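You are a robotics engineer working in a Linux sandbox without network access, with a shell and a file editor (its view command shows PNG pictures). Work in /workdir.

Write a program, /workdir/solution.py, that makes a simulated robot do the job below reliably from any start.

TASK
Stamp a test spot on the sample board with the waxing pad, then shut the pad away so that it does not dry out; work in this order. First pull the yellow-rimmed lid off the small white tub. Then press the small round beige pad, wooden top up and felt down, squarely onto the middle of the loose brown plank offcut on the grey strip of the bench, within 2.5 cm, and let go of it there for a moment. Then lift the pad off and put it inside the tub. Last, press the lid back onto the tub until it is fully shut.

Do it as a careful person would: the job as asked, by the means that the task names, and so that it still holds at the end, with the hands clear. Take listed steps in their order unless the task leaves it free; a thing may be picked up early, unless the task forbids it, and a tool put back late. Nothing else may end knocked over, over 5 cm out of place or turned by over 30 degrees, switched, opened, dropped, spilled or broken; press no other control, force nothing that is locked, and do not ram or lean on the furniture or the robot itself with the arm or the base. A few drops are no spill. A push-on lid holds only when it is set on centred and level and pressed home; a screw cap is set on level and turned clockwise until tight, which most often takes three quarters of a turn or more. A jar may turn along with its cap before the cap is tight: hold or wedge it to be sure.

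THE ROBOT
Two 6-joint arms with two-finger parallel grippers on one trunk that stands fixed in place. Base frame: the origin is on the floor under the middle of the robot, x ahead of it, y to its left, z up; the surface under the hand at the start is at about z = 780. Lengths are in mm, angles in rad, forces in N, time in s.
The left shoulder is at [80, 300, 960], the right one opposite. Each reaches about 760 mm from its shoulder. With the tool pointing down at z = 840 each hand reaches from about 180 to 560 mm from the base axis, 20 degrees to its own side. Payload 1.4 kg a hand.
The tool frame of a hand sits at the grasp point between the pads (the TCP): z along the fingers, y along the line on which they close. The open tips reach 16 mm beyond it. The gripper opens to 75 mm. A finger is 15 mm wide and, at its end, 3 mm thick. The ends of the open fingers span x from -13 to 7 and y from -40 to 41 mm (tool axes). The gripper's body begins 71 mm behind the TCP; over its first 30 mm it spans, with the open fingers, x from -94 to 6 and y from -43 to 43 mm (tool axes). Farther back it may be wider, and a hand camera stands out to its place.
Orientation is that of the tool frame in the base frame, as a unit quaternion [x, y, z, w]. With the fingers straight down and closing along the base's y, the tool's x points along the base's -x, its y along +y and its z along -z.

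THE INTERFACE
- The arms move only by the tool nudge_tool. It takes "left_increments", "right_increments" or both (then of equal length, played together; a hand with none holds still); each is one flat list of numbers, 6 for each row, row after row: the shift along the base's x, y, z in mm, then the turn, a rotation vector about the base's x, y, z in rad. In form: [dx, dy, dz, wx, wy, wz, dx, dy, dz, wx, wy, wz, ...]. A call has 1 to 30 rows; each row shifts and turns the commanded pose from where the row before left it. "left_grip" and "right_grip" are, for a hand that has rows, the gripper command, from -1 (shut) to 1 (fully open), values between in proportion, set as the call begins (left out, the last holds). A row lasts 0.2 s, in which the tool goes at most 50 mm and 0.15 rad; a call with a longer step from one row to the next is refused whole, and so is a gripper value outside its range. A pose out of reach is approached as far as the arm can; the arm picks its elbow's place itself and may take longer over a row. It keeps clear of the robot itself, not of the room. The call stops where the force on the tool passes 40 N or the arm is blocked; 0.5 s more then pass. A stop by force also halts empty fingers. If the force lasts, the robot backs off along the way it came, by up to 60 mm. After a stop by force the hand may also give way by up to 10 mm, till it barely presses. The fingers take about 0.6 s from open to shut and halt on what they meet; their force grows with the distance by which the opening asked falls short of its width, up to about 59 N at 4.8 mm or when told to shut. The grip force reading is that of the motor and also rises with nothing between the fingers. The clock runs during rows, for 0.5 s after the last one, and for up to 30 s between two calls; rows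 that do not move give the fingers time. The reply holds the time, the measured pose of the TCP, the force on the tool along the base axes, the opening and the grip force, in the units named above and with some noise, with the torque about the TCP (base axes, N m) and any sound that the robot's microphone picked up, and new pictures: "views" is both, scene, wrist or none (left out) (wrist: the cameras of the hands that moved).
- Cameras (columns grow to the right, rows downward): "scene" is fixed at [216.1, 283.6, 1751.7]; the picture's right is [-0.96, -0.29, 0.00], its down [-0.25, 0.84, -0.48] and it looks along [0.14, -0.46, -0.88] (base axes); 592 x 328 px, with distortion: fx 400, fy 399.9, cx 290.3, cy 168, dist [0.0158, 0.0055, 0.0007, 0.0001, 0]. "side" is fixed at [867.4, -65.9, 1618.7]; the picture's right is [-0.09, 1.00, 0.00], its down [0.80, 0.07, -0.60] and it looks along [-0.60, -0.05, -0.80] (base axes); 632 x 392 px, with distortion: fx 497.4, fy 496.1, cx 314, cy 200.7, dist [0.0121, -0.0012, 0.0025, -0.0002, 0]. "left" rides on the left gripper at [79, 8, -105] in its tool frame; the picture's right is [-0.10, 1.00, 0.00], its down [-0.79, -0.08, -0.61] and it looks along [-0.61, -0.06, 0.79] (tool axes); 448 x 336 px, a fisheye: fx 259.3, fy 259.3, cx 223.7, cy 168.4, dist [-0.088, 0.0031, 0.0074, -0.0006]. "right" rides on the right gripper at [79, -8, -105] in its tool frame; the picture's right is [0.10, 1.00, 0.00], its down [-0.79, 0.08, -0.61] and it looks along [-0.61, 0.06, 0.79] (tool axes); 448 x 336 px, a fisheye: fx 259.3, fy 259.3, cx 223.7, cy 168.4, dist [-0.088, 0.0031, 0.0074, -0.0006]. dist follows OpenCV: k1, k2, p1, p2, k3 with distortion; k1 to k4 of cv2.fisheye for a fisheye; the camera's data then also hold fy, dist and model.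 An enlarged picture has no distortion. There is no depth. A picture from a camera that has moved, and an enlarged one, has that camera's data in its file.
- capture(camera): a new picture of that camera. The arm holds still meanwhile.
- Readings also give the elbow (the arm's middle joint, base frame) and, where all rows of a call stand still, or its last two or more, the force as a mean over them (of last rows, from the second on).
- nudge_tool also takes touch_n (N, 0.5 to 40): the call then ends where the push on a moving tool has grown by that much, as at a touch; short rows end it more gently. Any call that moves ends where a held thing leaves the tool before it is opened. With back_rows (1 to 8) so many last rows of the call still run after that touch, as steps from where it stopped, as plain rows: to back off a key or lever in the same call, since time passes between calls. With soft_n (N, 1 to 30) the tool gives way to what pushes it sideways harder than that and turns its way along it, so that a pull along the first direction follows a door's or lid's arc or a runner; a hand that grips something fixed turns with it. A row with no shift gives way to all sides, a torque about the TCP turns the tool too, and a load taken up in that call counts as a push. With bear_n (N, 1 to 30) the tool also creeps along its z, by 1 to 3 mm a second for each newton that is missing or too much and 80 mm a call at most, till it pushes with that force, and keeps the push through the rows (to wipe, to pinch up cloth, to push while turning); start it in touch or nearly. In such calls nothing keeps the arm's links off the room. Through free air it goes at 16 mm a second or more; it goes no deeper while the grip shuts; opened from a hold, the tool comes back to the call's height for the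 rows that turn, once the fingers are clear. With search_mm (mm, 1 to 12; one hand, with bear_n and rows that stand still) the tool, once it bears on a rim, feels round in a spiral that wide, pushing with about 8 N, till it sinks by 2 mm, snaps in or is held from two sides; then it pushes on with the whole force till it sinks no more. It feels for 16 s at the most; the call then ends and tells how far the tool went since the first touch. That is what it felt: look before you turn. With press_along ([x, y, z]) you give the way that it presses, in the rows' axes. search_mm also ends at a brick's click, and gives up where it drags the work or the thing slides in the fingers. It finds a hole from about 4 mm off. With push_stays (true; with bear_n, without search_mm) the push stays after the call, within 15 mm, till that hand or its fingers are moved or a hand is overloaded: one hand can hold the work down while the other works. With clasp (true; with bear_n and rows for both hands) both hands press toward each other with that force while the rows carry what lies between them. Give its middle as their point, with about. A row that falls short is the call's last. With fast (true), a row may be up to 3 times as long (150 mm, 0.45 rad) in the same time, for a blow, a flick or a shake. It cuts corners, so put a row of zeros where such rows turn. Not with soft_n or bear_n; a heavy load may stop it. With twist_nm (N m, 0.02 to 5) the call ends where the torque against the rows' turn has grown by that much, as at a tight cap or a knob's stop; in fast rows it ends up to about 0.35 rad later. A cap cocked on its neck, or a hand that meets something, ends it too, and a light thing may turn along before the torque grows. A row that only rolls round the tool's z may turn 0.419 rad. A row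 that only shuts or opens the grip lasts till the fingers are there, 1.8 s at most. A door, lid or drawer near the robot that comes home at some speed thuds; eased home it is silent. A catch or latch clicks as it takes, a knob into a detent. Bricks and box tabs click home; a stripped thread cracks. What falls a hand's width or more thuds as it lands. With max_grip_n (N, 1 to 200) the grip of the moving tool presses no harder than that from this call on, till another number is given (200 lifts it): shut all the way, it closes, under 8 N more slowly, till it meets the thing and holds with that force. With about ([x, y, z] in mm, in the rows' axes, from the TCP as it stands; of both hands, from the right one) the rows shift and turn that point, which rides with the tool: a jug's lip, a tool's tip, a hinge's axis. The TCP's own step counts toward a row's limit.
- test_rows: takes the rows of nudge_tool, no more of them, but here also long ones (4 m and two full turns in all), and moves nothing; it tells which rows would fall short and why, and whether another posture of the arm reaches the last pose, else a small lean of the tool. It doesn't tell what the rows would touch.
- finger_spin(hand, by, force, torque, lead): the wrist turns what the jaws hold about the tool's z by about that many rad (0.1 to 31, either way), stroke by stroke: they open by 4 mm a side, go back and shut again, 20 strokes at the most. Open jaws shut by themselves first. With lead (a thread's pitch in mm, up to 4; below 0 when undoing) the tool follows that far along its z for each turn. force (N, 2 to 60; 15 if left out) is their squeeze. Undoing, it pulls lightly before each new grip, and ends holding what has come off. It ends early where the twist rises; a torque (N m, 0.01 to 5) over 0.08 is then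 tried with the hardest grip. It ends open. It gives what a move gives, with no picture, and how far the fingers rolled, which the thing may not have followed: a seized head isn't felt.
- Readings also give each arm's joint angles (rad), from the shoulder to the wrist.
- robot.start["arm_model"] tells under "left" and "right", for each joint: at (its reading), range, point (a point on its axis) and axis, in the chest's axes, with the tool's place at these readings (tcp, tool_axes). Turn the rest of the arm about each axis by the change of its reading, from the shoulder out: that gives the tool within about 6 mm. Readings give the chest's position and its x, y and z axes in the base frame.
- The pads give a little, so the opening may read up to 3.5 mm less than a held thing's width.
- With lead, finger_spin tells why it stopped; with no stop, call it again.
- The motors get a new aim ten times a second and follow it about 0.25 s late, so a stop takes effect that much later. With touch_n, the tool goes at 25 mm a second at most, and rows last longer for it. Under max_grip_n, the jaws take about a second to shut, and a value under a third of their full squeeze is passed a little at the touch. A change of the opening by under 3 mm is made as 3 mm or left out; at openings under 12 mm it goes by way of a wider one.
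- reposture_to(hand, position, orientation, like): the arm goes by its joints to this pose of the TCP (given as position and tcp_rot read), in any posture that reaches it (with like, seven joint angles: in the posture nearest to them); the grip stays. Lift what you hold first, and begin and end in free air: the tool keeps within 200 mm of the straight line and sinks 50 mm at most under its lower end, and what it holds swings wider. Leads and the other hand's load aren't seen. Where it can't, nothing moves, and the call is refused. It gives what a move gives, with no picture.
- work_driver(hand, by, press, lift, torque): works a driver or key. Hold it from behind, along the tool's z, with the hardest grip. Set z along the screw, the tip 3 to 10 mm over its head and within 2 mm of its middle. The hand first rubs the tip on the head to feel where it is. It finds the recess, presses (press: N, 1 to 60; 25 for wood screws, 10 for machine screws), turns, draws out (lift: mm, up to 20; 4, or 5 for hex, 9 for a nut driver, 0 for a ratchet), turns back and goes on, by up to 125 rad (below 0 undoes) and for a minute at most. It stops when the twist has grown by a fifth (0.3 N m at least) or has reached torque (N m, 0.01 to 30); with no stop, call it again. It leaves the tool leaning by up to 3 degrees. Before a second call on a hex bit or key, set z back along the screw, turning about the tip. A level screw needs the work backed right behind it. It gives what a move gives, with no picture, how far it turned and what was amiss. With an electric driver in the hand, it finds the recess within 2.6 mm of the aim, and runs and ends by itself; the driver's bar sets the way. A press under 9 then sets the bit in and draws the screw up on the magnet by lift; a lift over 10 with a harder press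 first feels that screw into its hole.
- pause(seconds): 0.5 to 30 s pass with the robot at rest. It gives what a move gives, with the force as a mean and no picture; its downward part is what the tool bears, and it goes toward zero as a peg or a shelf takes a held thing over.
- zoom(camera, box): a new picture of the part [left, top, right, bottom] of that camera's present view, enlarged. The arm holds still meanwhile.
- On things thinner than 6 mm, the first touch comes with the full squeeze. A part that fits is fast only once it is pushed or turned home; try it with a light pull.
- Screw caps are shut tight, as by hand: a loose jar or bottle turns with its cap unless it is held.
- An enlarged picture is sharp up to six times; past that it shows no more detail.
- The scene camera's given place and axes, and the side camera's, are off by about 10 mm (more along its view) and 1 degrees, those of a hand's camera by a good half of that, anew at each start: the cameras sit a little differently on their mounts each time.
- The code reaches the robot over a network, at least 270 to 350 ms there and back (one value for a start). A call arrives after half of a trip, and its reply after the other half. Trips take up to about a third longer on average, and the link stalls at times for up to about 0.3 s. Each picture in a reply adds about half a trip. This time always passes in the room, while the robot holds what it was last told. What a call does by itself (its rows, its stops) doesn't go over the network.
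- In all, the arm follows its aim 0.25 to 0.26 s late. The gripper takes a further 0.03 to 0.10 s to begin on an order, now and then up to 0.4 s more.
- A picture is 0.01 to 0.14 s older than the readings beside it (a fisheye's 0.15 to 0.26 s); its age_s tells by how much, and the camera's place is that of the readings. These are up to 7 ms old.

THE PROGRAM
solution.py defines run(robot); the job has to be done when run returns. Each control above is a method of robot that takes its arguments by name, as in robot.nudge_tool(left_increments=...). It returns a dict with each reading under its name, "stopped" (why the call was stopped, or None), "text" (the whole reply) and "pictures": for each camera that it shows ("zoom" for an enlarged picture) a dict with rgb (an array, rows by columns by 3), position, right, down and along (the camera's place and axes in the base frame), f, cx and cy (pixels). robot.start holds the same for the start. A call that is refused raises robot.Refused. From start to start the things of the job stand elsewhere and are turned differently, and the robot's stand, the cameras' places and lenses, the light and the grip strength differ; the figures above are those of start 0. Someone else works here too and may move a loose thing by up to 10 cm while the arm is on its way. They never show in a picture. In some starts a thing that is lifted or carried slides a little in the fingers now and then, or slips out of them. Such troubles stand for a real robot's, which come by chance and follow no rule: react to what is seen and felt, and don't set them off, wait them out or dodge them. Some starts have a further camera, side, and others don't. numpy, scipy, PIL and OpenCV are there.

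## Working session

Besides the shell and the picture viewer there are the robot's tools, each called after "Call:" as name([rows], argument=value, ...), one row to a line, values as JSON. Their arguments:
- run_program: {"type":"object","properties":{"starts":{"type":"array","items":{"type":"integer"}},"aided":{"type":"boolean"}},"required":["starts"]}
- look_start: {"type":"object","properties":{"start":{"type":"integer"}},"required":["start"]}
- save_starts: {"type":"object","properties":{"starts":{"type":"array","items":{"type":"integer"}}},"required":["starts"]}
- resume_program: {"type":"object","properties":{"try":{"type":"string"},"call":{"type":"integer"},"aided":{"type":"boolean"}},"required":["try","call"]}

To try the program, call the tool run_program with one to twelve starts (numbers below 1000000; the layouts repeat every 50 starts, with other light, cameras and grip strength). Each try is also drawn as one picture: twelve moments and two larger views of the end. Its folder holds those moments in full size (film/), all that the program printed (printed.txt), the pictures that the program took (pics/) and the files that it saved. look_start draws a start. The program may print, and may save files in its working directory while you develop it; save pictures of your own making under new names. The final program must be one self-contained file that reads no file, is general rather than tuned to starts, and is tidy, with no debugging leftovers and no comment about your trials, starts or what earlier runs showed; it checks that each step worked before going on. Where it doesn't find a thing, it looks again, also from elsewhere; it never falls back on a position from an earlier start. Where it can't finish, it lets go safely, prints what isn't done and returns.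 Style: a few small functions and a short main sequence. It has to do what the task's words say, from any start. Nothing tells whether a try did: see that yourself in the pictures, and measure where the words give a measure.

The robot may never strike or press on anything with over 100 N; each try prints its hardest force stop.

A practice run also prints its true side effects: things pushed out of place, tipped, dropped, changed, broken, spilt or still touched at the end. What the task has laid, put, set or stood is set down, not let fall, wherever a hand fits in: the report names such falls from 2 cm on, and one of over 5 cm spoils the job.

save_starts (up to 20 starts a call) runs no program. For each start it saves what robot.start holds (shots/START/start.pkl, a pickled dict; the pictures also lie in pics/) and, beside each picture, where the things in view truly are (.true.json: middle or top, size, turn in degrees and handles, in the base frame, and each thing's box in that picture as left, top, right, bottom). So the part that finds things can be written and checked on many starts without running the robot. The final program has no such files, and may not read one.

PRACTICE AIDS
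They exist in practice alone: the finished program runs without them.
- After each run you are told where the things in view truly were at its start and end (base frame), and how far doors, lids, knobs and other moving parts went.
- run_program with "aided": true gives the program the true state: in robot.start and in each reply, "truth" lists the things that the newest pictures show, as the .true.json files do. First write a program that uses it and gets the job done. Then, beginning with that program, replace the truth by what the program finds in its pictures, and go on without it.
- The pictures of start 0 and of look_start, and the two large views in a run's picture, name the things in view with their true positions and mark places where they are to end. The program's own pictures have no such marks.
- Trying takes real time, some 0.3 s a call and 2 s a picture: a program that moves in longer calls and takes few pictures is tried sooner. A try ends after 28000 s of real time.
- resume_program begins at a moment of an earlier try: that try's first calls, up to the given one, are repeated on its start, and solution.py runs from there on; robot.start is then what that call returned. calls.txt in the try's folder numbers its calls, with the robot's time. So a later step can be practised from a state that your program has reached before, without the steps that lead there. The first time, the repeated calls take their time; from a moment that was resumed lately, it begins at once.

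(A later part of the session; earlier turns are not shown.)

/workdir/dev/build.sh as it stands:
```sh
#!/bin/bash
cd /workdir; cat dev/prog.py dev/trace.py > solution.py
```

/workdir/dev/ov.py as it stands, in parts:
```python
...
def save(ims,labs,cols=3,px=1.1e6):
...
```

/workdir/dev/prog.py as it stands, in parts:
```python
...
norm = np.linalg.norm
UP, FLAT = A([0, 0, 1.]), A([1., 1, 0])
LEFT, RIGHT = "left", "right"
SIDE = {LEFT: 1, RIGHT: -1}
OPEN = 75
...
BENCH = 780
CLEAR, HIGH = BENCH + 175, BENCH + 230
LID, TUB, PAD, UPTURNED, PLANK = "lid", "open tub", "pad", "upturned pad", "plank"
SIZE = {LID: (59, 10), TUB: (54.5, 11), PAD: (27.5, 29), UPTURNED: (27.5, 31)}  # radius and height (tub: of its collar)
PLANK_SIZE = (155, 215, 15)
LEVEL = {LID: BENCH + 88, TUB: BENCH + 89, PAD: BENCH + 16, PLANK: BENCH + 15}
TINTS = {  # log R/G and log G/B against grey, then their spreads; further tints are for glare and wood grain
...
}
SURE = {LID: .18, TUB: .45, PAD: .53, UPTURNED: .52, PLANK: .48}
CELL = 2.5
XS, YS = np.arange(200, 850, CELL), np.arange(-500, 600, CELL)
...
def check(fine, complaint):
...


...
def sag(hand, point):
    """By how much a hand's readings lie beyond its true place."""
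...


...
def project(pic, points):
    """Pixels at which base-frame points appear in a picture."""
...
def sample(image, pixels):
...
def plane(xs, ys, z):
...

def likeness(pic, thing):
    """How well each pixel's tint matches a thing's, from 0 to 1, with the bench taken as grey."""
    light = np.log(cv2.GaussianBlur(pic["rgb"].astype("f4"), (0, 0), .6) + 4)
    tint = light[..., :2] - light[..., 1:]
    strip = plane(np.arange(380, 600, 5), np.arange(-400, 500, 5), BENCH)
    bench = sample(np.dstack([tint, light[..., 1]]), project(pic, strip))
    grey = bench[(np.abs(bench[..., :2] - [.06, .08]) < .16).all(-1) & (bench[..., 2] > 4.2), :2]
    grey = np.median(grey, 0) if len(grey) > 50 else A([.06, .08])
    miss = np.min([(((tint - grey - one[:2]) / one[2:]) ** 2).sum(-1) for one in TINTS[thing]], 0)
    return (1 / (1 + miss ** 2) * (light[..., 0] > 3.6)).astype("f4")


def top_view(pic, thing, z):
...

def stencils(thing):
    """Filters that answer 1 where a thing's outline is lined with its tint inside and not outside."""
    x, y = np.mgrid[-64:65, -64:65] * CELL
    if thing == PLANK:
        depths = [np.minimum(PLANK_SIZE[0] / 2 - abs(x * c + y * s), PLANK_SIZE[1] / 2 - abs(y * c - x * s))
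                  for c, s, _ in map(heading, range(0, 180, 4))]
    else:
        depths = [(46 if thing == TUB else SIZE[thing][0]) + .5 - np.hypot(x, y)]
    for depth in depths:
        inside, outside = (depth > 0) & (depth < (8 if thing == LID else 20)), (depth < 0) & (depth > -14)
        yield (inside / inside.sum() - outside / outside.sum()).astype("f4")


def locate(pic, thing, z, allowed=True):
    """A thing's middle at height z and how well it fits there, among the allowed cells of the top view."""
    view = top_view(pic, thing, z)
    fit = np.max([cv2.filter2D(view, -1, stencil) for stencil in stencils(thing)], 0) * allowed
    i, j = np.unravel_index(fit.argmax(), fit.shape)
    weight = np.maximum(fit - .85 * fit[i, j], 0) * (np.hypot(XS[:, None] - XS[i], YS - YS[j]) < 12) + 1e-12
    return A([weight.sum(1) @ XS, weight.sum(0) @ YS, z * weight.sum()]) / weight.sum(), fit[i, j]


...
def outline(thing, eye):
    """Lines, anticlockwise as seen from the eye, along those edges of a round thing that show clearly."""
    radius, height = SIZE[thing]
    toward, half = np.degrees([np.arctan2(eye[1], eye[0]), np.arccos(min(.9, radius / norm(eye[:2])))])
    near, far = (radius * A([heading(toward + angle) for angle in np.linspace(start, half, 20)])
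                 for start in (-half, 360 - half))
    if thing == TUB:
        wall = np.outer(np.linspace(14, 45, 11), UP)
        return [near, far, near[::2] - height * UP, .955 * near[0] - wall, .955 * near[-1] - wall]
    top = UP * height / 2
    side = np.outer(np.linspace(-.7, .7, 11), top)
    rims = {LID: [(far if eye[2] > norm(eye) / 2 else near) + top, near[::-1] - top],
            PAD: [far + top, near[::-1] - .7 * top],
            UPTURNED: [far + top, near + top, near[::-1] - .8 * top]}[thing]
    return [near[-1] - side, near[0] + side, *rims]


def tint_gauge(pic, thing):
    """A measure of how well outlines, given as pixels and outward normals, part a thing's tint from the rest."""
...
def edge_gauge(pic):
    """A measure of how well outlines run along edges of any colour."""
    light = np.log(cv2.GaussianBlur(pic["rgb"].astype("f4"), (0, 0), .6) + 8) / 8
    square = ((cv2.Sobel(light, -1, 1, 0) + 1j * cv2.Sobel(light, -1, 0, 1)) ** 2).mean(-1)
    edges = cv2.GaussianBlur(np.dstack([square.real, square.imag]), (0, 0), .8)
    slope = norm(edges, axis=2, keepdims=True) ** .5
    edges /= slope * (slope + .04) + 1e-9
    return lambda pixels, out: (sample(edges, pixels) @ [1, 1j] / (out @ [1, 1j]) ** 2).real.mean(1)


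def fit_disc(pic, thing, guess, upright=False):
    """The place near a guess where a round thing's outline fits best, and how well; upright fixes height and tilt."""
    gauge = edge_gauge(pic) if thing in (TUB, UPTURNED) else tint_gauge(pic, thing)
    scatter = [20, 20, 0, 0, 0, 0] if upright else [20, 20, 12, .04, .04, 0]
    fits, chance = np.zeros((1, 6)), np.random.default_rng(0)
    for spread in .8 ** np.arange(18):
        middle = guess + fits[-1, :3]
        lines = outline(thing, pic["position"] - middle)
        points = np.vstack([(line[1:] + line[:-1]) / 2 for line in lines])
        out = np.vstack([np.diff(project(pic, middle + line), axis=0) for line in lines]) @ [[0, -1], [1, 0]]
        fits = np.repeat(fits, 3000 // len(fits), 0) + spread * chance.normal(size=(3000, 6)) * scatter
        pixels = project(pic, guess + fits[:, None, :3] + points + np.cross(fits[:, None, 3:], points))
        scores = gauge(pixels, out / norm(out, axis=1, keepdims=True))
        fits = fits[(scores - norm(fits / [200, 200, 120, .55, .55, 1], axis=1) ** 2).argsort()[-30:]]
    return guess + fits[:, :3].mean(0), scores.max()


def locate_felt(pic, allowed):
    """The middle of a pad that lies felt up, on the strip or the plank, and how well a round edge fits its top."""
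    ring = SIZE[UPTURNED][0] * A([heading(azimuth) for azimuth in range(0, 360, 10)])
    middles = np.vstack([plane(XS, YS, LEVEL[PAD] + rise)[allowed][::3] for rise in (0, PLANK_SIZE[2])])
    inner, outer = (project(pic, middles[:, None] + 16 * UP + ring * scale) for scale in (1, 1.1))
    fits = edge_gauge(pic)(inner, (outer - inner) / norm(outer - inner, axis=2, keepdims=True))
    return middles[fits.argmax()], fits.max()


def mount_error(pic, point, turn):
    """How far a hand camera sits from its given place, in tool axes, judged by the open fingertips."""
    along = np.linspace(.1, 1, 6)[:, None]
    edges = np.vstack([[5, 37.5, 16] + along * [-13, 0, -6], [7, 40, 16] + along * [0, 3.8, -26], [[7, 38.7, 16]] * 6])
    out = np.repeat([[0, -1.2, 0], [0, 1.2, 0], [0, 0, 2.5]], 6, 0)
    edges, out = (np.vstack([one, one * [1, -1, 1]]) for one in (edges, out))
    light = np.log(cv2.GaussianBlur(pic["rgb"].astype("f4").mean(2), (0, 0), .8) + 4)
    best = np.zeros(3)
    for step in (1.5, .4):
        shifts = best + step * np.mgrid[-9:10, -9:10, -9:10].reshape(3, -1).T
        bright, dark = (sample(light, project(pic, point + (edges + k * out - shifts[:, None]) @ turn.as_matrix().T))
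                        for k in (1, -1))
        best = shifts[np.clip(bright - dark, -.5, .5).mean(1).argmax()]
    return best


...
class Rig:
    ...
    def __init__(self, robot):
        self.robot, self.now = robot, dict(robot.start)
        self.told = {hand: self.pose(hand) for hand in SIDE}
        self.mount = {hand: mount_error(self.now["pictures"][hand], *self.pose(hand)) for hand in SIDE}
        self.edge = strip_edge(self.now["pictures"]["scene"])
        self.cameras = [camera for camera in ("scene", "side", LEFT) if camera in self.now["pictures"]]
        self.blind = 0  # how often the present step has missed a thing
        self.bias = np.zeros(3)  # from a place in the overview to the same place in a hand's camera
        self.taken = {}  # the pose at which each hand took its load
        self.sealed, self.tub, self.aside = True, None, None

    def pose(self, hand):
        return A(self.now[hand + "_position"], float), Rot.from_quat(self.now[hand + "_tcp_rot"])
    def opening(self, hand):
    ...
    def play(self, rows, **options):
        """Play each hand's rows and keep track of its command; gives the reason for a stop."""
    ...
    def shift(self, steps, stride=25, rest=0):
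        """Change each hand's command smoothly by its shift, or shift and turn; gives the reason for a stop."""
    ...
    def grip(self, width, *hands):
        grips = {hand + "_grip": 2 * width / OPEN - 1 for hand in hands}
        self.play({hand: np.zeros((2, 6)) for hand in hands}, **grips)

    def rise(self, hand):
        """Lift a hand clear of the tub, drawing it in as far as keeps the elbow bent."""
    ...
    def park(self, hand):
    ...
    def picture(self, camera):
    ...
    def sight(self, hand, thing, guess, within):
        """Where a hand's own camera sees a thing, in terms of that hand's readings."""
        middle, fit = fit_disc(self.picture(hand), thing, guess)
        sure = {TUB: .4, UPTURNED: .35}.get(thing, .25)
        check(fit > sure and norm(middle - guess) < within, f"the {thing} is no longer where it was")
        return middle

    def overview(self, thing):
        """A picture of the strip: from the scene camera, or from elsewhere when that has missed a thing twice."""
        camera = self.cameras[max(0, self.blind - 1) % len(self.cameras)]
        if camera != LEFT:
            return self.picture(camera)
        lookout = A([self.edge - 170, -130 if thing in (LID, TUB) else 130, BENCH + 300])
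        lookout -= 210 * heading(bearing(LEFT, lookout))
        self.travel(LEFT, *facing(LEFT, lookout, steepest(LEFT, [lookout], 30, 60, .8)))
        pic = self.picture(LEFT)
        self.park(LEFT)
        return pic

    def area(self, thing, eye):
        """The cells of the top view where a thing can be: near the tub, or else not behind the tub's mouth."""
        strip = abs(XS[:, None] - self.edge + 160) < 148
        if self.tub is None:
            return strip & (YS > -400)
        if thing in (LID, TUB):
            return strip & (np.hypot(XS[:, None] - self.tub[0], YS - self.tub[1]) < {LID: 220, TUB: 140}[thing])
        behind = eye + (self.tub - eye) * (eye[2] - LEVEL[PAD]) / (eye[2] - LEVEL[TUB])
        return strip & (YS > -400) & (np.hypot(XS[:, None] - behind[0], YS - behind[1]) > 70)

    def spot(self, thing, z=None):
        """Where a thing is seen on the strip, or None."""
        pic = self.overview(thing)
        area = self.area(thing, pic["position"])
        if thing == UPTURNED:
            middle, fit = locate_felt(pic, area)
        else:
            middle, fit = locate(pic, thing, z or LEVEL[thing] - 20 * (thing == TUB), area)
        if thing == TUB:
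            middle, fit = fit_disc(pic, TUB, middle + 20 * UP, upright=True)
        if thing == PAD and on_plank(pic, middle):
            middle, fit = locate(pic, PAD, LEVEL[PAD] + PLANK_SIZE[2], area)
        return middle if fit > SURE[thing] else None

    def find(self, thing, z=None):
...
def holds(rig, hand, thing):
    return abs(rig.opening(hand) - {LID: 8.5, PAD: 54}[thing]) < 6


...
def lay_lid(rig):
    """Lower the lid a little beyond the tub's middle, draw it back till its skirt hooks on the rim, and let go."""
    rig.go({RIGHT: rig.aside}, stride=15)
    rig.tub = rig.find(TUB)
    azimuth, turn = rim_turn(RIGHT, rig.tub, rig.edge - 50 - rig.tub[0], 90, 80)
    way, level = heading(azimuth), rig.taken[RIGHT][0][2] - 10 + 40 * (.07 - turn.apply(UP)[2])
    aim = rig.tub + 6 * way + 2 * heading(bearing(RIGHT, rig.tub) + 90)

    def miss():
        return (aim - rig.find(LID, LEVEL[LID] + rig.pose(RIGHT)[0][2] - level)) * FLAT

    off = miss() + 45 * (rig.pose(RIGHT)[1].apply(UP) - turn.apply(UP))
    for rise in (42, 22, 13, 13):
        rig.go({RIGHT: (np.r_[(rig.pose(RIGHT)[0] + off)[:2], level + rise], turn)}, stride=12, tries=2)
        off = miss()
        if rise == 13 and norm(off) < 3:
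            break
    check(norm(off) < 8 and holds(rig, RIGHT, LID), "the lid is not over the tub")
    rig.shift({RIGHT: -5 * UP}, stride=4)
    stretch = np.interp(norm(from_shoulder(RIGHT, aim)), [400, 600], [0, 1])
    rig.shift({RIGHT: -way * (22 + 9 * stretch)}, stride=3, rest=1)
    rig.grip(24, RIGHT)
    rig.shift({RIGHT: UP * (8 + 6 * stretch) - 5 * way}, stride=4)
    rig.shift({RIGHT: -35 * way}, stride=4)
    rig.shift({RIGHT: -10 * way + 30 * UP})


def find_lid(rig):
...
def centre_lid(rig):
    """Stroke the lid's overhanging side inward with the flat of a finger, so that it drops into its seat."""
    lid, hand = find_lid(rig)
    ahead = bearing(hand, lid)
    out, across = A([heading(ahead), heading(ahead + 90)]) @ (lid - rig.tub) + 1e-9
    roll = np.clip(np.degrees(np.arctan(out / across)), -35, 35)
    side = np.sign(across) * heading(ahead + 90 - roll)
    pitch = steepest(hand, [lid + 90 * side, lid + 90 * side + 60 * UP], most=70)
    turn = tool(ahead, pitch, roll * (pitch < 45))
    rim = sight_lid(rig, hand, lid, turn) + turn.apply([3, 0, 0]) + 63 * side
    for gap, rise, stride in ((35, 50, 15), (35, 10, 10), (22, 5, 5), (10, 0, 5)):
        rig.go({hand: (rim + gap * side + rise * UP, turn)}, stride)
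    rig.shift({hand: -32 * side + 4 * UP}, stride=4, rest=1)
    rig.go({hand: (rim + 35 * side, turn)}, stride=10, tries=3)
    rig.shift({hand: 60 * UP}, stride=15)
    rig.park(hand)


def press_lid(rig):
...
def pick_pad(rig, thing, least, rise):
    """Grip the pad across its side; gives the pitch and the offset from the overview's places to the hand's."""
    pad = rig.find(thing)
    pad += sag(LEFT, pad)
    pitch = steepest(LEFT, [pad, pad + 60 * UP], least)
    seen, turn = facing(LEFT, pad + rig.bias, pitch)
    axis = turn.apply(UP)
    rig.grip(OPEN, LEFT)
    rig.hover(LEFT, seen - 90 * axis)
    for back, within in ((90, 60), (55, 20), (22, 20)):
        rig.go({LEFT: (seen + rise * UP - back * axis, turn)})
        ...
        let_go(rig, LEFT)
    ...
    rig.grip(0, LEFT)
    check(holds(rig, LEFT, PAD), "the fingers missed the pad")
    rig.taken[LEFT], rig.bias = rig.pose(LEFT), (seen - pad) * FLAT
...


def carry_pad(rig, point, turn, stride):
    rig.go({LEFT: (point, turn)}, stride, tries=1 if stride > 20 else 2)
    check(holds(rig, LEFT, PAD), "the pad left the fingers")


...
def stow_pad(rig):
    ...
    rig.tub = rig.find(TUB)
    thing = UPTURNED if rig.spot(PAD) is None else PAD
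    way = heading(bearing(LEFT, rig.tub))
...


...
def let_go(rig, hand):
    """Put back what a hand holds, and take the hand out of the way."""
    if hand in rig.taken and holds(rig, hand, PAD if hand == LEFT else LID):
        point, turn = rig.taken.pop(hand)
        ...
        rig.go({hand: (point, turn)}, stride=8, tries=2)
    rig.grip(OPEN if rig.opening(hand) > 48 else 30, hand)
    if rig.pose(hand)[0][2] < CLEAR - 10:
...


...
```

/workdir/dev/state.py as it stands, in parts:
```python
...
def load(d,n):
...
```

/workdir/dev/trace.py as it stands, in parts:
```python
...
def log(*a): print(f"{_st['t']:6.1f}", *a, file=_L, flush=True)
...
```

```bash
cd /workdir && cp dev/prog.py dev/prog_v9.py && python3 - <<'E'
s=open('dev/prog.py').read()
def R(a,b,n=1):
    global s
    assert s.count(a)==n,(a,s.count(a))
    s=s.replace(a,b)
# ---- lid
R('''    off = miss() + 45 * (rig.pose(RIGHT)[1].apply(UP) - turn.apply(UP))
''','''    off = aim + sag(RIGHT, aim) + rig.bias - 45 * way - rig.pose(RIGHT)[0]
''')
R('''    rig.shift({RIGHT: -10 * way + 30 * UP})
''','''    rig.shift({RIGHT: -10 * way + 30 * UP})
    rig.tub = rig.tub - 18 * way  # the hook drags the tub along, and a lid that misses its seat lies beyond it
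''')
R('''    rig.shift({hand: 60 * UP}, stride=15)
    rig.park(hand)
''','''    rig.shift({hand: 60 * UP}, stride=15)
    rig.park(hand)
    rig.tub = lid + 5 * side  # a further stroke is to come from the other side
''')
R('''< {LID: 220, TUB: 140}[thing])''','''< 140)''')
# ---- fallen pad
R('''LID, TUB, PAD, UPTURNED, PLANK = "lid", "open tub", "pad", "upturned pad", "plank"
SIZE = {LID: (59, 10), TUB: (54.5, 11), PAD: (27.5, 29), UPTURNED: (27.5, 31)}  # radius and height (tub: of its collar)
''','''LID, TUB, PAD, FALLEN, PLANK = "lid", "open tub", "pad", "fallen pad", "plank"
SIZE = {LID: (59, 10), TUB: (54.5, 11), PAD: (27.5, 29), FALLEN: (27.5, 31)}  # radius and height (tub: of its collar)
GRIP = {LID: (2.5, 14.5), PAD: (48, 60), FALLEN: (25, 68)}  # openings at which the fingers hold a thing
''')
R('''PAD: BENCH + 16, PLANK: BENCH + 15}''','''PAD: BENCH + 16, FALLEN: BENCH + 28, PLANK: BENCH + 15}''')
R('''UPTURNED: .52''','''FALLEN: .35''')
R('''def likeness(pic, thing):
    """How well each pixel's tint matches a thing's, from 0 to 1, with the bench taken as grey."""
    light = np.log(cv2.GaussianBlur(pic["rgb"].astype("f4"), (0, 0), .6) + 4)
''','''def cell_distance(point):
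    return np.hypot(XS[:, None] - point[0], YS - point[1])


def log_light(pic, floor=4):
    return np.log(cv2.GaussianBlur(pic["rgb"].astype("f4"), (0, 0), .6) + floor)


def likeness(pic, thing):
    """How well each pixel's tint matches a thing's, from 0 to 1, with the bench taken as grey."""
    light = log_light(pic)
''')
R('''    light = np.log(cv2.GaussianBlur(pic["rgb"].astype("f4"), (0, 0), .6) + 8) / 8
''','''    light = log_light(pic, 8) / 8
''')
R('''def stencils(thing):''','''def change_view(pic, earlier):
    """A top view of what differs from all earlier pictures, each left out round the place where it shows the pad."""
    pixels, view = project(pic, plane(XS, YS, LEVEL[FALLEN])) + 1, np.ones((len(XS), len(YS)), "f4")
    for then, pad in earlier:
        ratio = log_light(pic) - log_light(then)
        change = sample(np.pad(norm(ratio - np.median(ratio, (0, 1)), axis=2) / .25, 1), pixels)
        view = np.minimum(view, np.maximum(change, cell_distance(pad) < 60))
    return view


def stencils(thing):''')
R('''def locate(pic, thing, z, allowed=True):
    """A thing's middle at height z and how well it fits there, among the allowed cells of the top view."""
    view = top_view(pic, thing, z)
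''','''def locate(pic, thing, z, allowed, earlier=()):
    """A thing's middle at height z and how well it fits there, among the allowed cells of the top view."""
    view = change_view(pic, earlier) if thing == FALLEN else top_view(pic, thing, z)
''')
R('''(np.hypot(XS[:, None] - XS[i], YS - YS[j]) < 12)''','''(cell_distance((XS[i], YS[j])) < 12)''')
R('''(np.hypot(XS[:, None] - self.tub[0], YS - self.tub[1]) < 140)''','''(cell_distance(self.tub) < 140)''')
R('''(np.hypot(XS[:, None] - behind[0], YS - behind[1]) > 70)''','''(cell_distance(behind) > 70)''')
R('''            UPTURNED: [far + top''','''            FALLEN: [far + top''')
R('''def fit_disc(pic, thing, guess, upright=False):
    """The place near a guess where a round thing's outline fits best, and how well; upright fixes height and tilt."""
    gauge = edge_gauge(pic) if thing in (TUB, UPTURNED) else tint_gauge(pic, thing)
    scatter = [20, 20, 0, 0, 0, 0] if upright else [20, 20, 12, .04, .04, 0]
''','''def fit_disc(pic, thing, guess, upright=False, lie=Rot.identity()):
    """The place near a guess where a round thing's outline fits best, and how well; upright fixes height and tilt."""
    gauge = edge_gauge(pic) if thing in (TUB, FALLEN) else tint_gauge(pic, thing)
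    scatter = [20, 20, 0, 0, 0, 0] if upright else [20, 20, 12, .04, .04, .1 * (thing == FALLEN)]
''')
R('''        lines = outline(thing, pic["position"] - middle)
''','''        lines = [lie.apply(line) for line in outline(thing, lie.inv().apply(pic["position"] - middle))]
''')
a=s.index('def locate_felt'); b=s.index('def mount_error')
s=s[:a]+'''def fit_fallen(pic, guess):
    """The same for a pad that lies felt up or stands on its edge, facing any way."""
    x, y, _ = pic["position"] - guess
    azimuths = np.arctan2(y, x) + np.linspace(-1.4, 1.4, 8)
    lies = [Rot.identity()] + [Rot.from_euler("ZY", [azimuth, np.pi / 2]) for azimuth in azimuths]
    return max((fit_disc(pic, FALLEN, guess, lie=lie) for lie in lies), key=lambda fit: fit[1])


'''+s[b:]
R('''        self.taken = {}  # the pose at which each hand took its load
''','''        self.taken = {}  # the pose at which each hand took its load
        self.asked = {hand: OPEN for hand in SIDE}  # the opening last asked of each hand
        self.earlier = []  # scene pictures that show the pad, each with its place
''')
R('''        self.play({hand: np.zeros((2, 6)) for hand in hands}, **grips)
''','''        self.play({hand: np.zeros((2, 6)) for hand in hands}, **grips)
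        self.asked.update({hand: width for hand in hands})
''')
R('''        middle, fit = fit_disc(self.picture(hand), thing, guess)
        sure = {TUB: .4, UPTURNED: .35}.get(thing, .25)
''','''        pic = self.picture(hand)
        middle, fit = fit_fallen(pic, guess) if thing == FALLEN else fit_disc(pic, thing, guess)
        sure = {TUB: .4, FALLEN: .35}.get(thing, .25)
''')
R('''        camera = self.cameras[max(0, self.blind - 1) % len(self.cameras)]
''','''        camera = "scene" if thing == FALLEN else self.cameras[max(0, self.blind - 1) % len(self.cameras)]
''')
R('''        if thing == UPTURNED:
            middle, fit = locate_felt(pic, area)
        else:
            middle, fit = locate(pic, thing, z or LEVEL[thing] - 20 * (thing == TUB), area)
''','''        middle, fit = locate(pic, thing, z or LEVEL[thing] - 20 * (thing == TUB), area, self.earlier)
''')
R('''        return middle if fit > SURE[thing] else None
''','''        if thing == PAD and fit > SURE[PAD] and self.blind < 2:
            self.earlier.append((pic, middle))
        return middle if fit > SURE[thing] else None
''')
R('''    return abs(rig.opening(hand) - {LID: 8.5, PAD: 54}[thing]) < 6
''','''    return rig.asked[hand] == 0 and GRIP[thing][0] < rig.opening(hand) < GRIP[thing][1]
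''')
R('''    check(holds(rig, LEFT, PAD), "the fingers missed the pad")''','''    check(holds(rig, LEFT, thing), "the fingers missed the pad")''')
R('''    check(holds(rig, LEFT, PAD), "the pad left the fingers")''','''    check(holds(rig, LEFT, FALLEN), "the pad left the fingers")''')
R('''holds(rig, hand, PAD if hand == LEFT else LID)''','''holds(rig, hand, FALLEN if hand == LEFT else LID)''')
R('''    rig.grip(OPEN if rig.opening(hand) > 48 else 30, hand)''','''    rig.grip(OPEN if rig.opening(hand) > 25 else 30, hand)''')
R('''    thing = UPTURNED if rig.spot(PAD) is None else PAD''','''    thing = FALLEN if rig.spot(PAD) is None else PAD''')
assert 'UPTURNED' not in s
open('dev/prog.py','w').write(s)
E
sed -i 's/UPTURNED/FALLEN/' dev/trace.py; sed -i 's/^_wrap(.locate.); _wrap(.fit_disc.)/_wrap("locate"); _wrap("fit_disc")/' dev/trace.py
python3 - <<'E'
import sys,time,numpy as np,cv2
from PIL import Image
sys.path.insert(0,'/workdir/dev'); import prog as P, state as St
A=np.array; d='/workdir/runs/073_start2032'; L=lambda n:St.load(d,n)
area=(abs(P.XS[:,None]-692+160)<148)&(P.YS>-400)
E=[(L(n),P.locate(L(n),P.PAD,z,area&(P.cell_distance([480,-120])>100))[0]) for n,z in(('074_scene',796),('108_scene',811))]
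print([e[1].round() for e in E])
p=L('136_scene'); print('fallen',P.locate(p,P.FALLEN,808,area,E),'pad',P.locate(p,P.PAD,796,area&(P.cell_distance([480,-120])>100)))
print('none',P.locate(L('113_scene'),P.FALLEN,808,area,E))
v=P.change_view(p,E); T=[cv2.resize(np.dstack([v*255]*3).astype('u1'),(448,336))]
for n in('177_left','179_left','181_left'):
    q=L(n); t=time.time(); m,f=P.fit_fallen(q,A([595,70,808.])); print(n,m.round(),round(f,2),round(time.time()-t,1))
    im=q['rgb'].copy(); cv2.circle(im,tuple(np.int32(P.project(q,m))),3,(255,0,0),-1); T.append(im)
Image.fromarray(np.vstack([np.hstack(T[:2]),np.hstack(T[2:])])).save('/workdir/viz/m.png')
E
```

```text
[array([432., 159., 796.]), array([568., 203., 811.])]
fallen (array([415.73103682, 595.87588625, 808.0000317 ]), np.float32(0.47973695)) pad (array([591.67649139,  66.22627526, 796.00000154]), np.float32(0.4106568))
none (array([564.79591011, 238.16297611, 807.99999653]), np.float32(0.3437433))
177_left [585.  74. 804.] 0.14 3.8
179_left [592.  69. 799.] 0.13 3.7
181_left [594.  70. 806.] 0.2 3.2
```

View /workdir/viz/m.png

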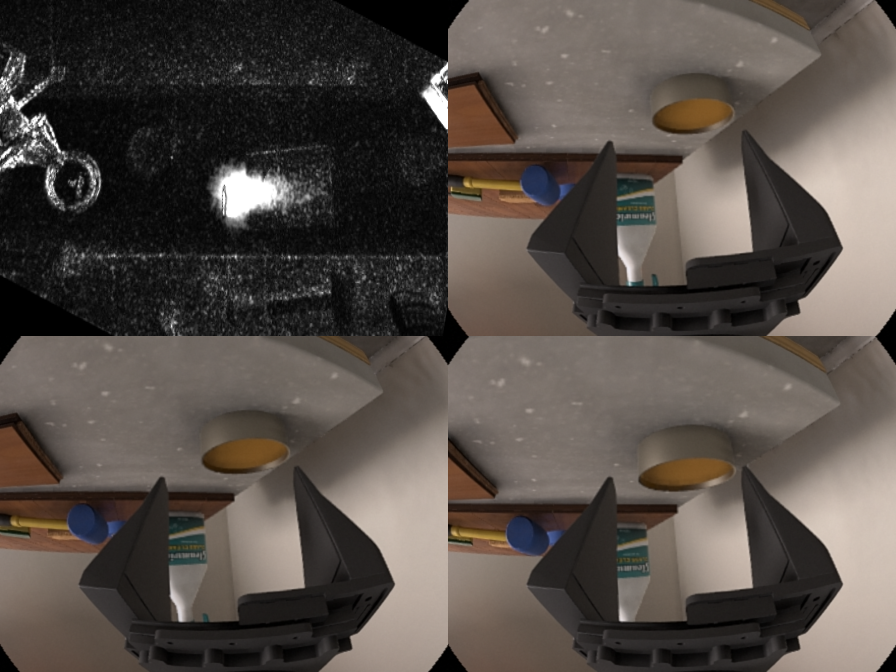

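```bash
cd /workdir && wc -l dev/prog.py dev/prog_v9.py && sed -n 1,380p dev/prog.py
```

```text
  743 dev/prog.py
  720 dev/prog_v9.py
 1463 total
"""Open the tub, stamp the plank with the waxing pad, put the pad in the tub and shut it.

Both hands pinch the lid's rim to pull it off. The right hand then keeps the lid while the left one
handles the pad. The scene camera finds things; a hand's own camera guides each grip.
Lengths are in mm and angles in degrees.
"""
from functools import reduce

import cv2
import numpy as np
from scipy.spatial.transform import Rotation as Rot

A = np.array
norm = np.linalg.norm
UP, FLAT = A([0, 0, 1.]), A([1., 1, 0])
LEFT, RIGHT = "left", "right"
SIDE = {LEFT: 1, RIGHT: -1}
OPEN = 75
STIFFNESS = A([80, 80, 80, 10, 10, 10])  # N m per rad, from the shoulder out
BENCH = 780
CLEAR, HIGH = BENCH + 175, BENCH + 230
LID, TUB, PAD, FALLEN, PLANK = "lid", "open tub", "pad", "fallen pad", "plank"
SIZE = {LID: (59, 10), TUB: (54.5, 11), PAD: (27.5, 29), FALLEN: (27.5, 31)}  # radius and height (tub: of its collar)
GRIP = {LID: (2.5, 14.5), PAD: (48, 60), FALLEN: (25, 68)}  # openings at which the fingers hold a thing
PLANK_SIZE = (155, 215, 15)
LEVEL = {LID: BENCH + 88, TUB: BENCH + 89, PAD: BENCH + 16, FALLEN: BENCH + 28, PLANK: BENCH + 15}
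TINTS = {  # log R/G and log G/B against grey, then their spreads; further tints are for glare and wood grain
    LID: [(.19, 1.25, .17, .65), (.11, .68, .1, .23), (-.01, .45, .08, .25)],
    TUB: [(.15, .27, .08, .14)],
    PAD: [(.16, .31, .08, .13), (.25, .43, .06, .1)],
    PLANK: [(.38, .37, .12, .16), (.27, .19, .07, .08)],
}
SURE = {LID: .18, TUB: .45, PAD: .53, FALLEN: .35, PLANK: .48}
CELL = 2.5
XS, YS = np.arange(200, 850, CELL), np.arange(-500, 600, CELL)


class Trouble(Exception):
    """A step did not go as it should."""


def check(fine, complaint):
    if not fine:
        raise Trouble(complaint)


# ---------------------------------------------------------------- arm geometry

def heading(azimuth):
    return A([np.cos(np.radians(azimuth)), np.sin(np.radians(azimuth)), 0])


def tool(azimuth, pitch, roll=0):
    """Orientation of a hand whose fingers point down at pitch 0 and level, along the azimuth, at pitch 90."""
    return Rot.from_euler("ZYZ", [azimuth, 180 - pitch, roll], degrees=True)


def from_shoulder(hand, point):
    return point - A([60, 300 * SIDE[hand], 960])


def bearing(hand, point):
    x, y, _ = from_shoulder(hand, point)
    return np.degrees(np.arctan2(y, x))


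def sag(hand, point):
    """By how much a hand's readings lie beyond its true place."""
    return 8 * heading(bearing(hand, point))


def joints(hand, point, turn):
    """The six joint angles (rad) for a pose, elbow up; a pose out of reach gives an overstretched elbow."""
    x, y, z = turn.as_matrix().T
    wrist = from_shoulder(hand, point - 166.5 * z - 43.9 * x)
    swing = np.arctan2(wrist[1], wrist[0])
    ahead = heading(np.degrees(swing))
    dip = (np.arctan2(z @ ahead, z[2]) + np.pi / 4) % (2 * np.pi) - np.pi / 4
    out, up = wrist @ ahead - 20 - 73.9 * np.sin(dip), wrist[2] - 73.9 * np.cos(dip)
    upper, lower = 264, 252.2
    stretch = (out ** 2 + up ** 2 - upper ** 2 - lower ** 2) / (2 * upper * lower)
    bend = np.arccos(np.clip(stretch, -1, 1)) - max(0, stretch - 1)
    lift = np.arctan2(out, up) - np.arctan2(lower * np.sin(bend), upper + lower * np.cos(bend))
    across = ahead * np.cos(dip) - UP * np.sin(dip)
    yaw, roll = np.arcsin(z @ np.cross(UP, ahead)), np.arctan2(across @ y, across @ x)
    side = SIDE[hand]
    return A([-side * swing, lift, bend + .24, dip - lift - bend - .24, np.pi / 2 + side * yaw, side * roll])


def slack(hand, point, turn, elbow=.64):
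    """How far (rad) the tightest joint is from the end of its comfortable range."""
    q = joints(hand, point, turn)
    return min((q - [-2.48, -1.44, elbow, -1.33, .38, -1.96]).min(), ([2.92, 1.96, 2.85, 1.33, 2.76, 1.96] - q).min())


def jacobian(hand, point, turn):
    """The tool's shift (m) and turn (rad) for each rad of each joint."""
    steps = [joints(hand, point + 1000 * d[:3], Rot.from_rotvec(d[3:]) * turn) for d in np.eye(6) * 1e-4]
    return np.linalg.inv((A(steps) - joints(hand, point, turn)).T / 1e-4)


def facing(hand, point, pitch):
    """The pose at a point with the fingers pointing away from the shoulder."""
    return point, tool(bearing(hand, point), pitch)


def steepest(hand, points, least=0, most=50, elbow=1.):
    """The smallest pitch at which a hand reaches all the points with a bent elbow, or else the best one."""
    def merit(pitch):
        return min(0, *(slack(hand, *facing(hand, point, pitch), elbow) for point in points)), -pitch

    return max(range(least, most + 1, 2), key=merit)


def rim_turn(hand, lid, room, wish, most=90):
    """Heading and nearly level orientation for pinching the lid's rim: well within reach, close to the wished
    heading, and with the gripper no farther out along x than room beyond the lid's middle."""
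    side, options = SIDE[hand], []
    for pitch in range(most, 70, -2):
        for azimuth in bearing(hand, lid) - side * np.arange(0, 90, 2):
            turn, way = tool(azimuth, pitch, -90 * side), heading(azimuth)
            ease = min(slack(hand, lid - way * back + UP * rise, turn) for back, rise in ((68, 0), (100, 0), (45, 30)))
            crowded = max(0, 94 * abs(way[1]) - 139 * way[0] - room)
            options.append(((crowded, max(0, -ease), -pitch, abs(azimuth - wish)), azimuth, turn))
    return min(options, key=lambda option: option[0])[1:]


def between(start, end):
    """The shift and rotation vector that lead from one pose to another."""
    return np.r_[end[0] - start[0], (end[1] * start[1].inv()).as_rotvec()]


def moved(pose, step):
    return pose[0] + step[:3], Rot.from_rotvec(step[3:]) * pose[1]


def swung(hand, pose, angle):
    """A pose turned about the upright through the shoulder."""
    turn, arm = Rot.from_euler("z", angle, degrees=True), from_shoulder(hand, pose[0])
    return pose[0] - arm + turn.apply(arm), turn * pose[1]


# ---------------------------------------------------------------- seeing

def project(pic, points):
    """Pixels at which base-frame points appear in a picture."""
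    ray = (points - pic["position"]) @ A([pic["right"], pic["down"], pic["along"]]).T
    aside, k = np.hypot(ray[..., 0], ray[..., 1]) + 1e-9, pic["dist"]
    angle = np.arctan2(aside, ray[..., 2])
    if pic["model"] == "fisheye":
        radius = np.minimum(angle, 1.5)
        radius = radius * np.polyval([*k[::-1], 1], radius ** 2)
    else:
        radius = np.tan(np.minimum(angle, 1.2))
        radius = radius * np.polyval([k[1], k[0], 1], radius ** 2)
    return ray[..., :2] * (radius / aside)[..., None] * [pic["f"], pic["fy"]] + [pic["cx"], pic["cy"]]


def sample(image, pixels):
    pixels = pixels.astype("f4")
    return cv2.remap(image, pixels[..., 0], pixels[..., 1], cv2.INTER_LINEAR, borderMode=cv2.BORDER_REPLICATE)


def plane(xs, ys, z):
    return np.stack(np.meshgrid(xs, ys, z, indexing="ij"), -1)[:, :, 0]


def cell_distance(point):
    return np.hypot(XS[:, None] - point[0], YS - point[1])


def log_light(pic, floor=4):
    return np.log(cv2.GaussianBlur(pic["rgb"].astype("f4"), (0, 0), .6) + floor)


def likeness(pic, thing):
    """How well each pixel's tint matches a thing's, from 0 to 1, with the bench taken as grey."""
    light = log_light(pic)
    tint = light[..., :2] - light[..., 1:]
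    strip = plane(np.arange(380, 600, 5), np.arange(-400, 500, 5), BENCH)
    bench = sample(np.dstack([tint, light[..., 1]]), project(pic, strip))
    grey = bench[(np.abs(bench[..., :2] - [.06, .08]) < .16).all(-1) & (bench[..., 2] > 4.2), :2]
    grey = np.median(grey, 0) if len(grey) > 50 else A([.06, .08])
    miss = np.min([(((tint - grey - one[:2]) / one[2:]) ** 2).sum(-1) for one in TINTS[thing]], 0)
    return (1 / (1 + miss ** 2) * (light[..., 0] > 3.6)).astype("f4")


def top_view(pic, thing, z):
    return sample(np.pad(likeness(pic, thing), 1), project(pic, plane(XS, YS, z)) + 1)


def change_view(pic, earlier):
    """A top view of what differs from all earlier pictures, each left out round the place where it shows the pad."""
    pixels, view = project(pic, plane(XS, YS, LEVEL[FALLEN])) + 1, np.ones((len(XS), len(YS)), "f4")
    for then, pad in earlier:
        ratio = log_light(pic) - log_light(then)
        change = sample(np.pad(norm(ratio - np.median(ratio, (0, 1)), axis=2) / .25, 1), pixels)
        view = np.minimum(view, np.maximum(change, cell_distance(pad) < 60))
    return view


def stencils(thing):
    """Filters that answer 1 where a thing's outline is lined with its tint inside and not outside."""
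    x, y = np.mgrid[-64:65, -64:65] * CELL
    if thing == PLANK:
        depths = [np.minimum(PLANK_SIZE[0] / 2 - abs(x * c + y * s), PLANK_SIZE[1] / 2 - abs(y * c - x * s))
                  for c, s, _ in map(heading, range(0, 180, 4))]
    else:
        depths = [(46 if thing == TUB else SIZE[thing][0]) + .5 - np.hypot(x, y)]
    for depth in depths:
        inside, outside = (depth > 0) & (depth < (8 if thing == LID else 20)), (depth < 0) & (depth > -14)
        yield (inside / inside.sum() - outside / outside.sum()).astype("f4")


def locate(pic, thing, z, allowed, earlier=()):
    """A thing's middle at height z and how well it fits there, among the allowed cells of the top view."""
    view = change_view(pic, earlier) if thing == FALLEN else top_view(pic, thing, z)
    fit = np.max([cv2.filter2D(view, -1, stencil) for stencil in stencils(thing)], 0) * allowed
    i, j = np.unravel_index(fit.argmax(), fit.shape)
    weight = np.maximum(fit - .85 * fit[i, j], 0) * (cell_distance((XS[i], YS[j])) < 12) + 1e-12
    return A([weight.sum(1) @ XS, weight.sum(0) @ YS, z * weight.sum()]) / weight.sum(), fit[i, j]


def strip_edge(pic):
    """The x at which the brown floorboards begin beyond the grey strip."""
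    brown = (top_view(pic, PLANK, LEVEL[PLANK]) > .3).mean(1)
    return XS[np.convolve(brown, np.repeat([1, -1], 16), "same").argmax()] - 8


def on_plank(pic, point):
    around = point + A([[42 * heading(azimuth) for azimuth in range(0, 360, 6)]]) - SIZE[PAD][1] / 2 * UP
    return (sample(likeness(pic, PLANK), project(pic, around)) > .3).mean() > .45


def outline(thing, eye):
    """Lines, anticlockwise as seen from the eye, along those edges of a round thing that show clearly."""
    radius, height = SIZE[thing]
    toward, half = np.degrees([np.arctan2(eye[1], eye[0]), np.arccos(min(.9, radius / norm(eye[:2])))])
    near, far = (radius * A([heading(toward + angle) for angle in np.linspace(start, half, 20)])
                 for start in (-half, 360 - half))
    if thing == TUB:
        wall = np.outer(np.linspace(14, 45, 11), UP)
        return [near, far, near[::2] - height * UP, .955 * near[0] - wall, .955 * near[-1] - wall]
    top = UP * height / 2
    side = np.outer(np.linspace(-.7, .7, 11), top)
    rims = {LID: [(far if eye[2] > norm(eye) / 2 else near) + top, near[::-1] - top],
            PAD: [far + top, near[::-1] - .7 * top],
            FALLEN: [far + top, near + top, near[::-1] - .8 * top]}[thing]
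    return [near[-1] - side, near[0] + side, *rims]


def tint_gauge(pic, thing):
    """A measure of how well outlines, given as pixels and outward normals, part a thing's tint from the rest."""
    like = np.clip(2 * likeness(pic, thing), 0, 1)
    return lambda pixels, out: np.mean(
        [sample(like, pixels - k * out) - sample(like, pixels + k * out) for k in (1.5, 4)], (0, 2))


def edge_gauge(pic):
    """A measure of how well outlines run along edges of any colour."""
    light = log_light(pic, 8) / 8
    square = ((cv2.Sobel(light, -1, 1, 0) + 1j * cv2.Sobel(light, -1, 0, 1)) ** 2).mean(-1)
    edges = cv2.GaussianBlur(np.dstack([square.real, square.imag]), (0, 0), .8)
    slope = norm(edges, axis=2, keepdims=True) ** .5
    edges /= slope * (slope + .04) + 1e-9
    return lambda pixels, out: (sample(edges, pixels) @ [1, 1j] / (out @ [1, 1j]) ** 2).real.mean(1)


def fit_disc(pic, thing, guess, upright=False, lie=Rot.identity()):
    """The place near a guess where a round thing's outline fits best, and how well; upright fixes height and tilt."""
    gauge = edge_gauge(pic) if thing in (TUB, FALLEN) else tint_gauge(pic, thing)
    scatter = [20, 20, 0, 0, 0, 0] if upright else [20, 20, 12, .04, .04, .1 * (thing == FALLEN)]
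    fits, chance = np.zeros((1, 6)), np.random.default_rng(0)
    for spread in .8 ** np.arange(18):
        middle = guess + fits[-1, :3]
        lines = [lie.apply(line) for line in outline(thing, lie.inv().apply(pic["position"] - middle))]
        points = np.vstack([(line[1:] + line[:-1]) / 2 for line in lines])
        out = np.vstack([np.diff(project(pic, middle + line), axis=0) for line in lines]) @ [[0, -1], [1, 0]]
        fits = np.repeat(fits, 3000 // len(fits), 0) + spread * chance.normal(size=(3000, 6)) * scatter
        pixels = project(pic, guess + fits[:, None, :3] + points + np.cross(fits[:, None, 3:], points))
        scores = gauge(pixels, out / norm(out, axis=1, keepdims=True))
        fits = fits[(scores - norm(fits / [200, 200, 120, .55, .55, 1], axis=1) ** 2).argsort()[-30:]]
    return guess + fits[:, :3].mean(0), scores.max()


def fit_fallen(pic, guess):
    """The same for a pad that lies felt up or stands on its edge, facing any way."""
    x, y, _ = pic["position"] - guess
    azimuths = np.arctan2(y, x) + np.linspace(-1.4, 1.4, 8)
    lies = [Rot.identity()] + [Rot.from_euler("ZY", [azimuth, np.pi / 2]) for azimuth in azimuths]
    return max((fit_disc(pic, FALLEN, guess, lie=lie) for lie in lies), key=lambda fit: fit[1])


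def mount_error(pic, point, turn):
    """How far a hand camera sits from its given place, in tool axes, judged by the open fingertips."""
    along = np.linspace(.1, 1, 6)[:, None]
    edges = np.vstack([[5, 37.5, 16] + along * [-13, 0, -6], [7, 40, 16] + along * [0, 3.8, -26], [[7, 38.7, 16]] * 6])
    out = np.repeat([[0, -1.2, 0], [0, 1.2, 0], [0, 0, 2.5]], 6, 0)
    edges, out = (np.vstack([one, one * [1, -1, 1]]) for one in (edges, out))
    light = np.log(cv2.GaussianBlur(pic["rgb"].astype("f4").mean(2), (0, 0), .8) + 4)
    best = np.zeros(3)
    for step in (1.5, .4):
        shifts = best + step * np.mgrid[-9:10, -9:10, -9:10].reshape(3, -1).T
        bright, dark = (sample(light, project(pic, point + (edges + k * out - shifts[:, None]) @ turn.as_matrix().T))
                        for k in (1, -1))
        best = shifts[np.clip(bright - dark, -.5, .5).mean(1).argmax()]
    return best


# ---------------------------------------------------------------- the robot

class Rig:
    """The robot, its newest readings and commands, and what is known of the bench."""

    def __init__(self, robot):
        self.robot, self.now = robot, dict(robot.start)
        self.told = {hand: self.pose(hand) for hand in SIDE}
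        self.mount = {hand: mount_error(self.now["pictures"][hand], *self.pose(hand)) for hand in SIDE}
        self.edge = strip_edge(self.now["pictures"]["scene"])
        self.cameras = [camera for camera in ("scene", "side", LEFT) if camera in self.now["pictures"]]
        self.blind = 0  # how often the present step has missed a thing
        self.bias = np.zeros(3)  # from a place in the overview to the same place in a hand's camera
        self.taken = {}  # the pose at which each hand took its load
        self.asked = {hand: OPEN for hand in SIDE}  # the opening last asked of each hand
        self.earlier = []  # scene pictures that show the pad, each with its place
        self.sealed, self.tub, self.aside = True, None, None

    def pose(self, hand):
        return A(self.now[hand + "_position"], float), Rot.from_quat(self.now[hand + "_tcp_rot"])

    def opening(self, hand):
        return self.now[hand + "_opening"]

    def call(self, name, **args):
        reply = getattr(self.robot, name)(**args)
        self.now.update(reply)
        heard = " ".join(line for line in reply["text"].splitlines() if line.startswith("heard"))
        self.sealed = "snap" in heard or self.sealed and "pop" not in heard
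        return reply

    def play(self, rows, **options):
        """Play each hand's rows and keep track of its command; gives the reason for a stop."""
        increments = {hand + "_increments": np.ravel(rows[hand]).tolist() for hand in rows}
        reply = self.call("nudge_tool", **increments, **options)
        cut = reply["stopped"] or "out of reach" in reply["text"]
        for hand in rows:
            self.told[hand] = self.pose(hand) if cut else reduce(moved, rows[hand], self.told[hand])
        return reply["stopped"]

    def shift(self, steps, stride=25, rest=0):
        """Change each hand's command smoothly by its shift, or shift and turn; gives the reason for a stop."""
        steps = {hand: np.r_[step, 0, 0, 0][:6] for hand, step in steps.items()}
        count = max(int(max(norm(step[:3]) / stride, norm(step[3:]) / .09)) + 1 for step in steps.values())
        shares = np.r_[-np.diff(np.cos(np.linspace(0, np.pi, min(count, 30 - rest) + 1))) / 2, [0] * rest]
        return self.play({hand: np.outer(shares, step) for hand, step in steps.items()})

    def go(self, goals, stride=25, tries=1):
        """Move hands to poses; the commands keep a limited lead to make up for sag and friction."""
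        for _ in range(tries):
            steps = {}
            for hand, goal in goals.items():
                lead = between(self.pose(hand), self.told[hand])
                steps[hand] = between(self.told[hand], moved(goal, lead * min(1, 22 / (norm(lead[:3]) + 1e-9))))
            stopped = self.shift(steps, stride, rest=2)
            check(not stopped, stopped)
            if all(norm(self.pose(hand)[0] - goals[hand][0]) < 2.5 for hand in goals):
                break

    def travel(self, hand, point, turn):
        """Swing a hand through free air, round its shoulder."""
        start = self.told[hand]
        swing = bearing(hand, point) - bearing(hand, start[0])
        step = between(start, swung(hand, (point, turn), -swing))
        for share in np.linspace(0, 1, int(abs(swing) / 30) + 2)[1:]:
            goal = swung(hand, moved(start, share * step), share * swing)
            stopped = self.shift({hand: between(self.told[hand], goal)}, stride=30)
            check(not stopped, stopped)

    def bear(self, hand, force, count=6):
        """Make the soft joints press down harder by this force (N) over so many rows; gives the reason for a stop."""
```

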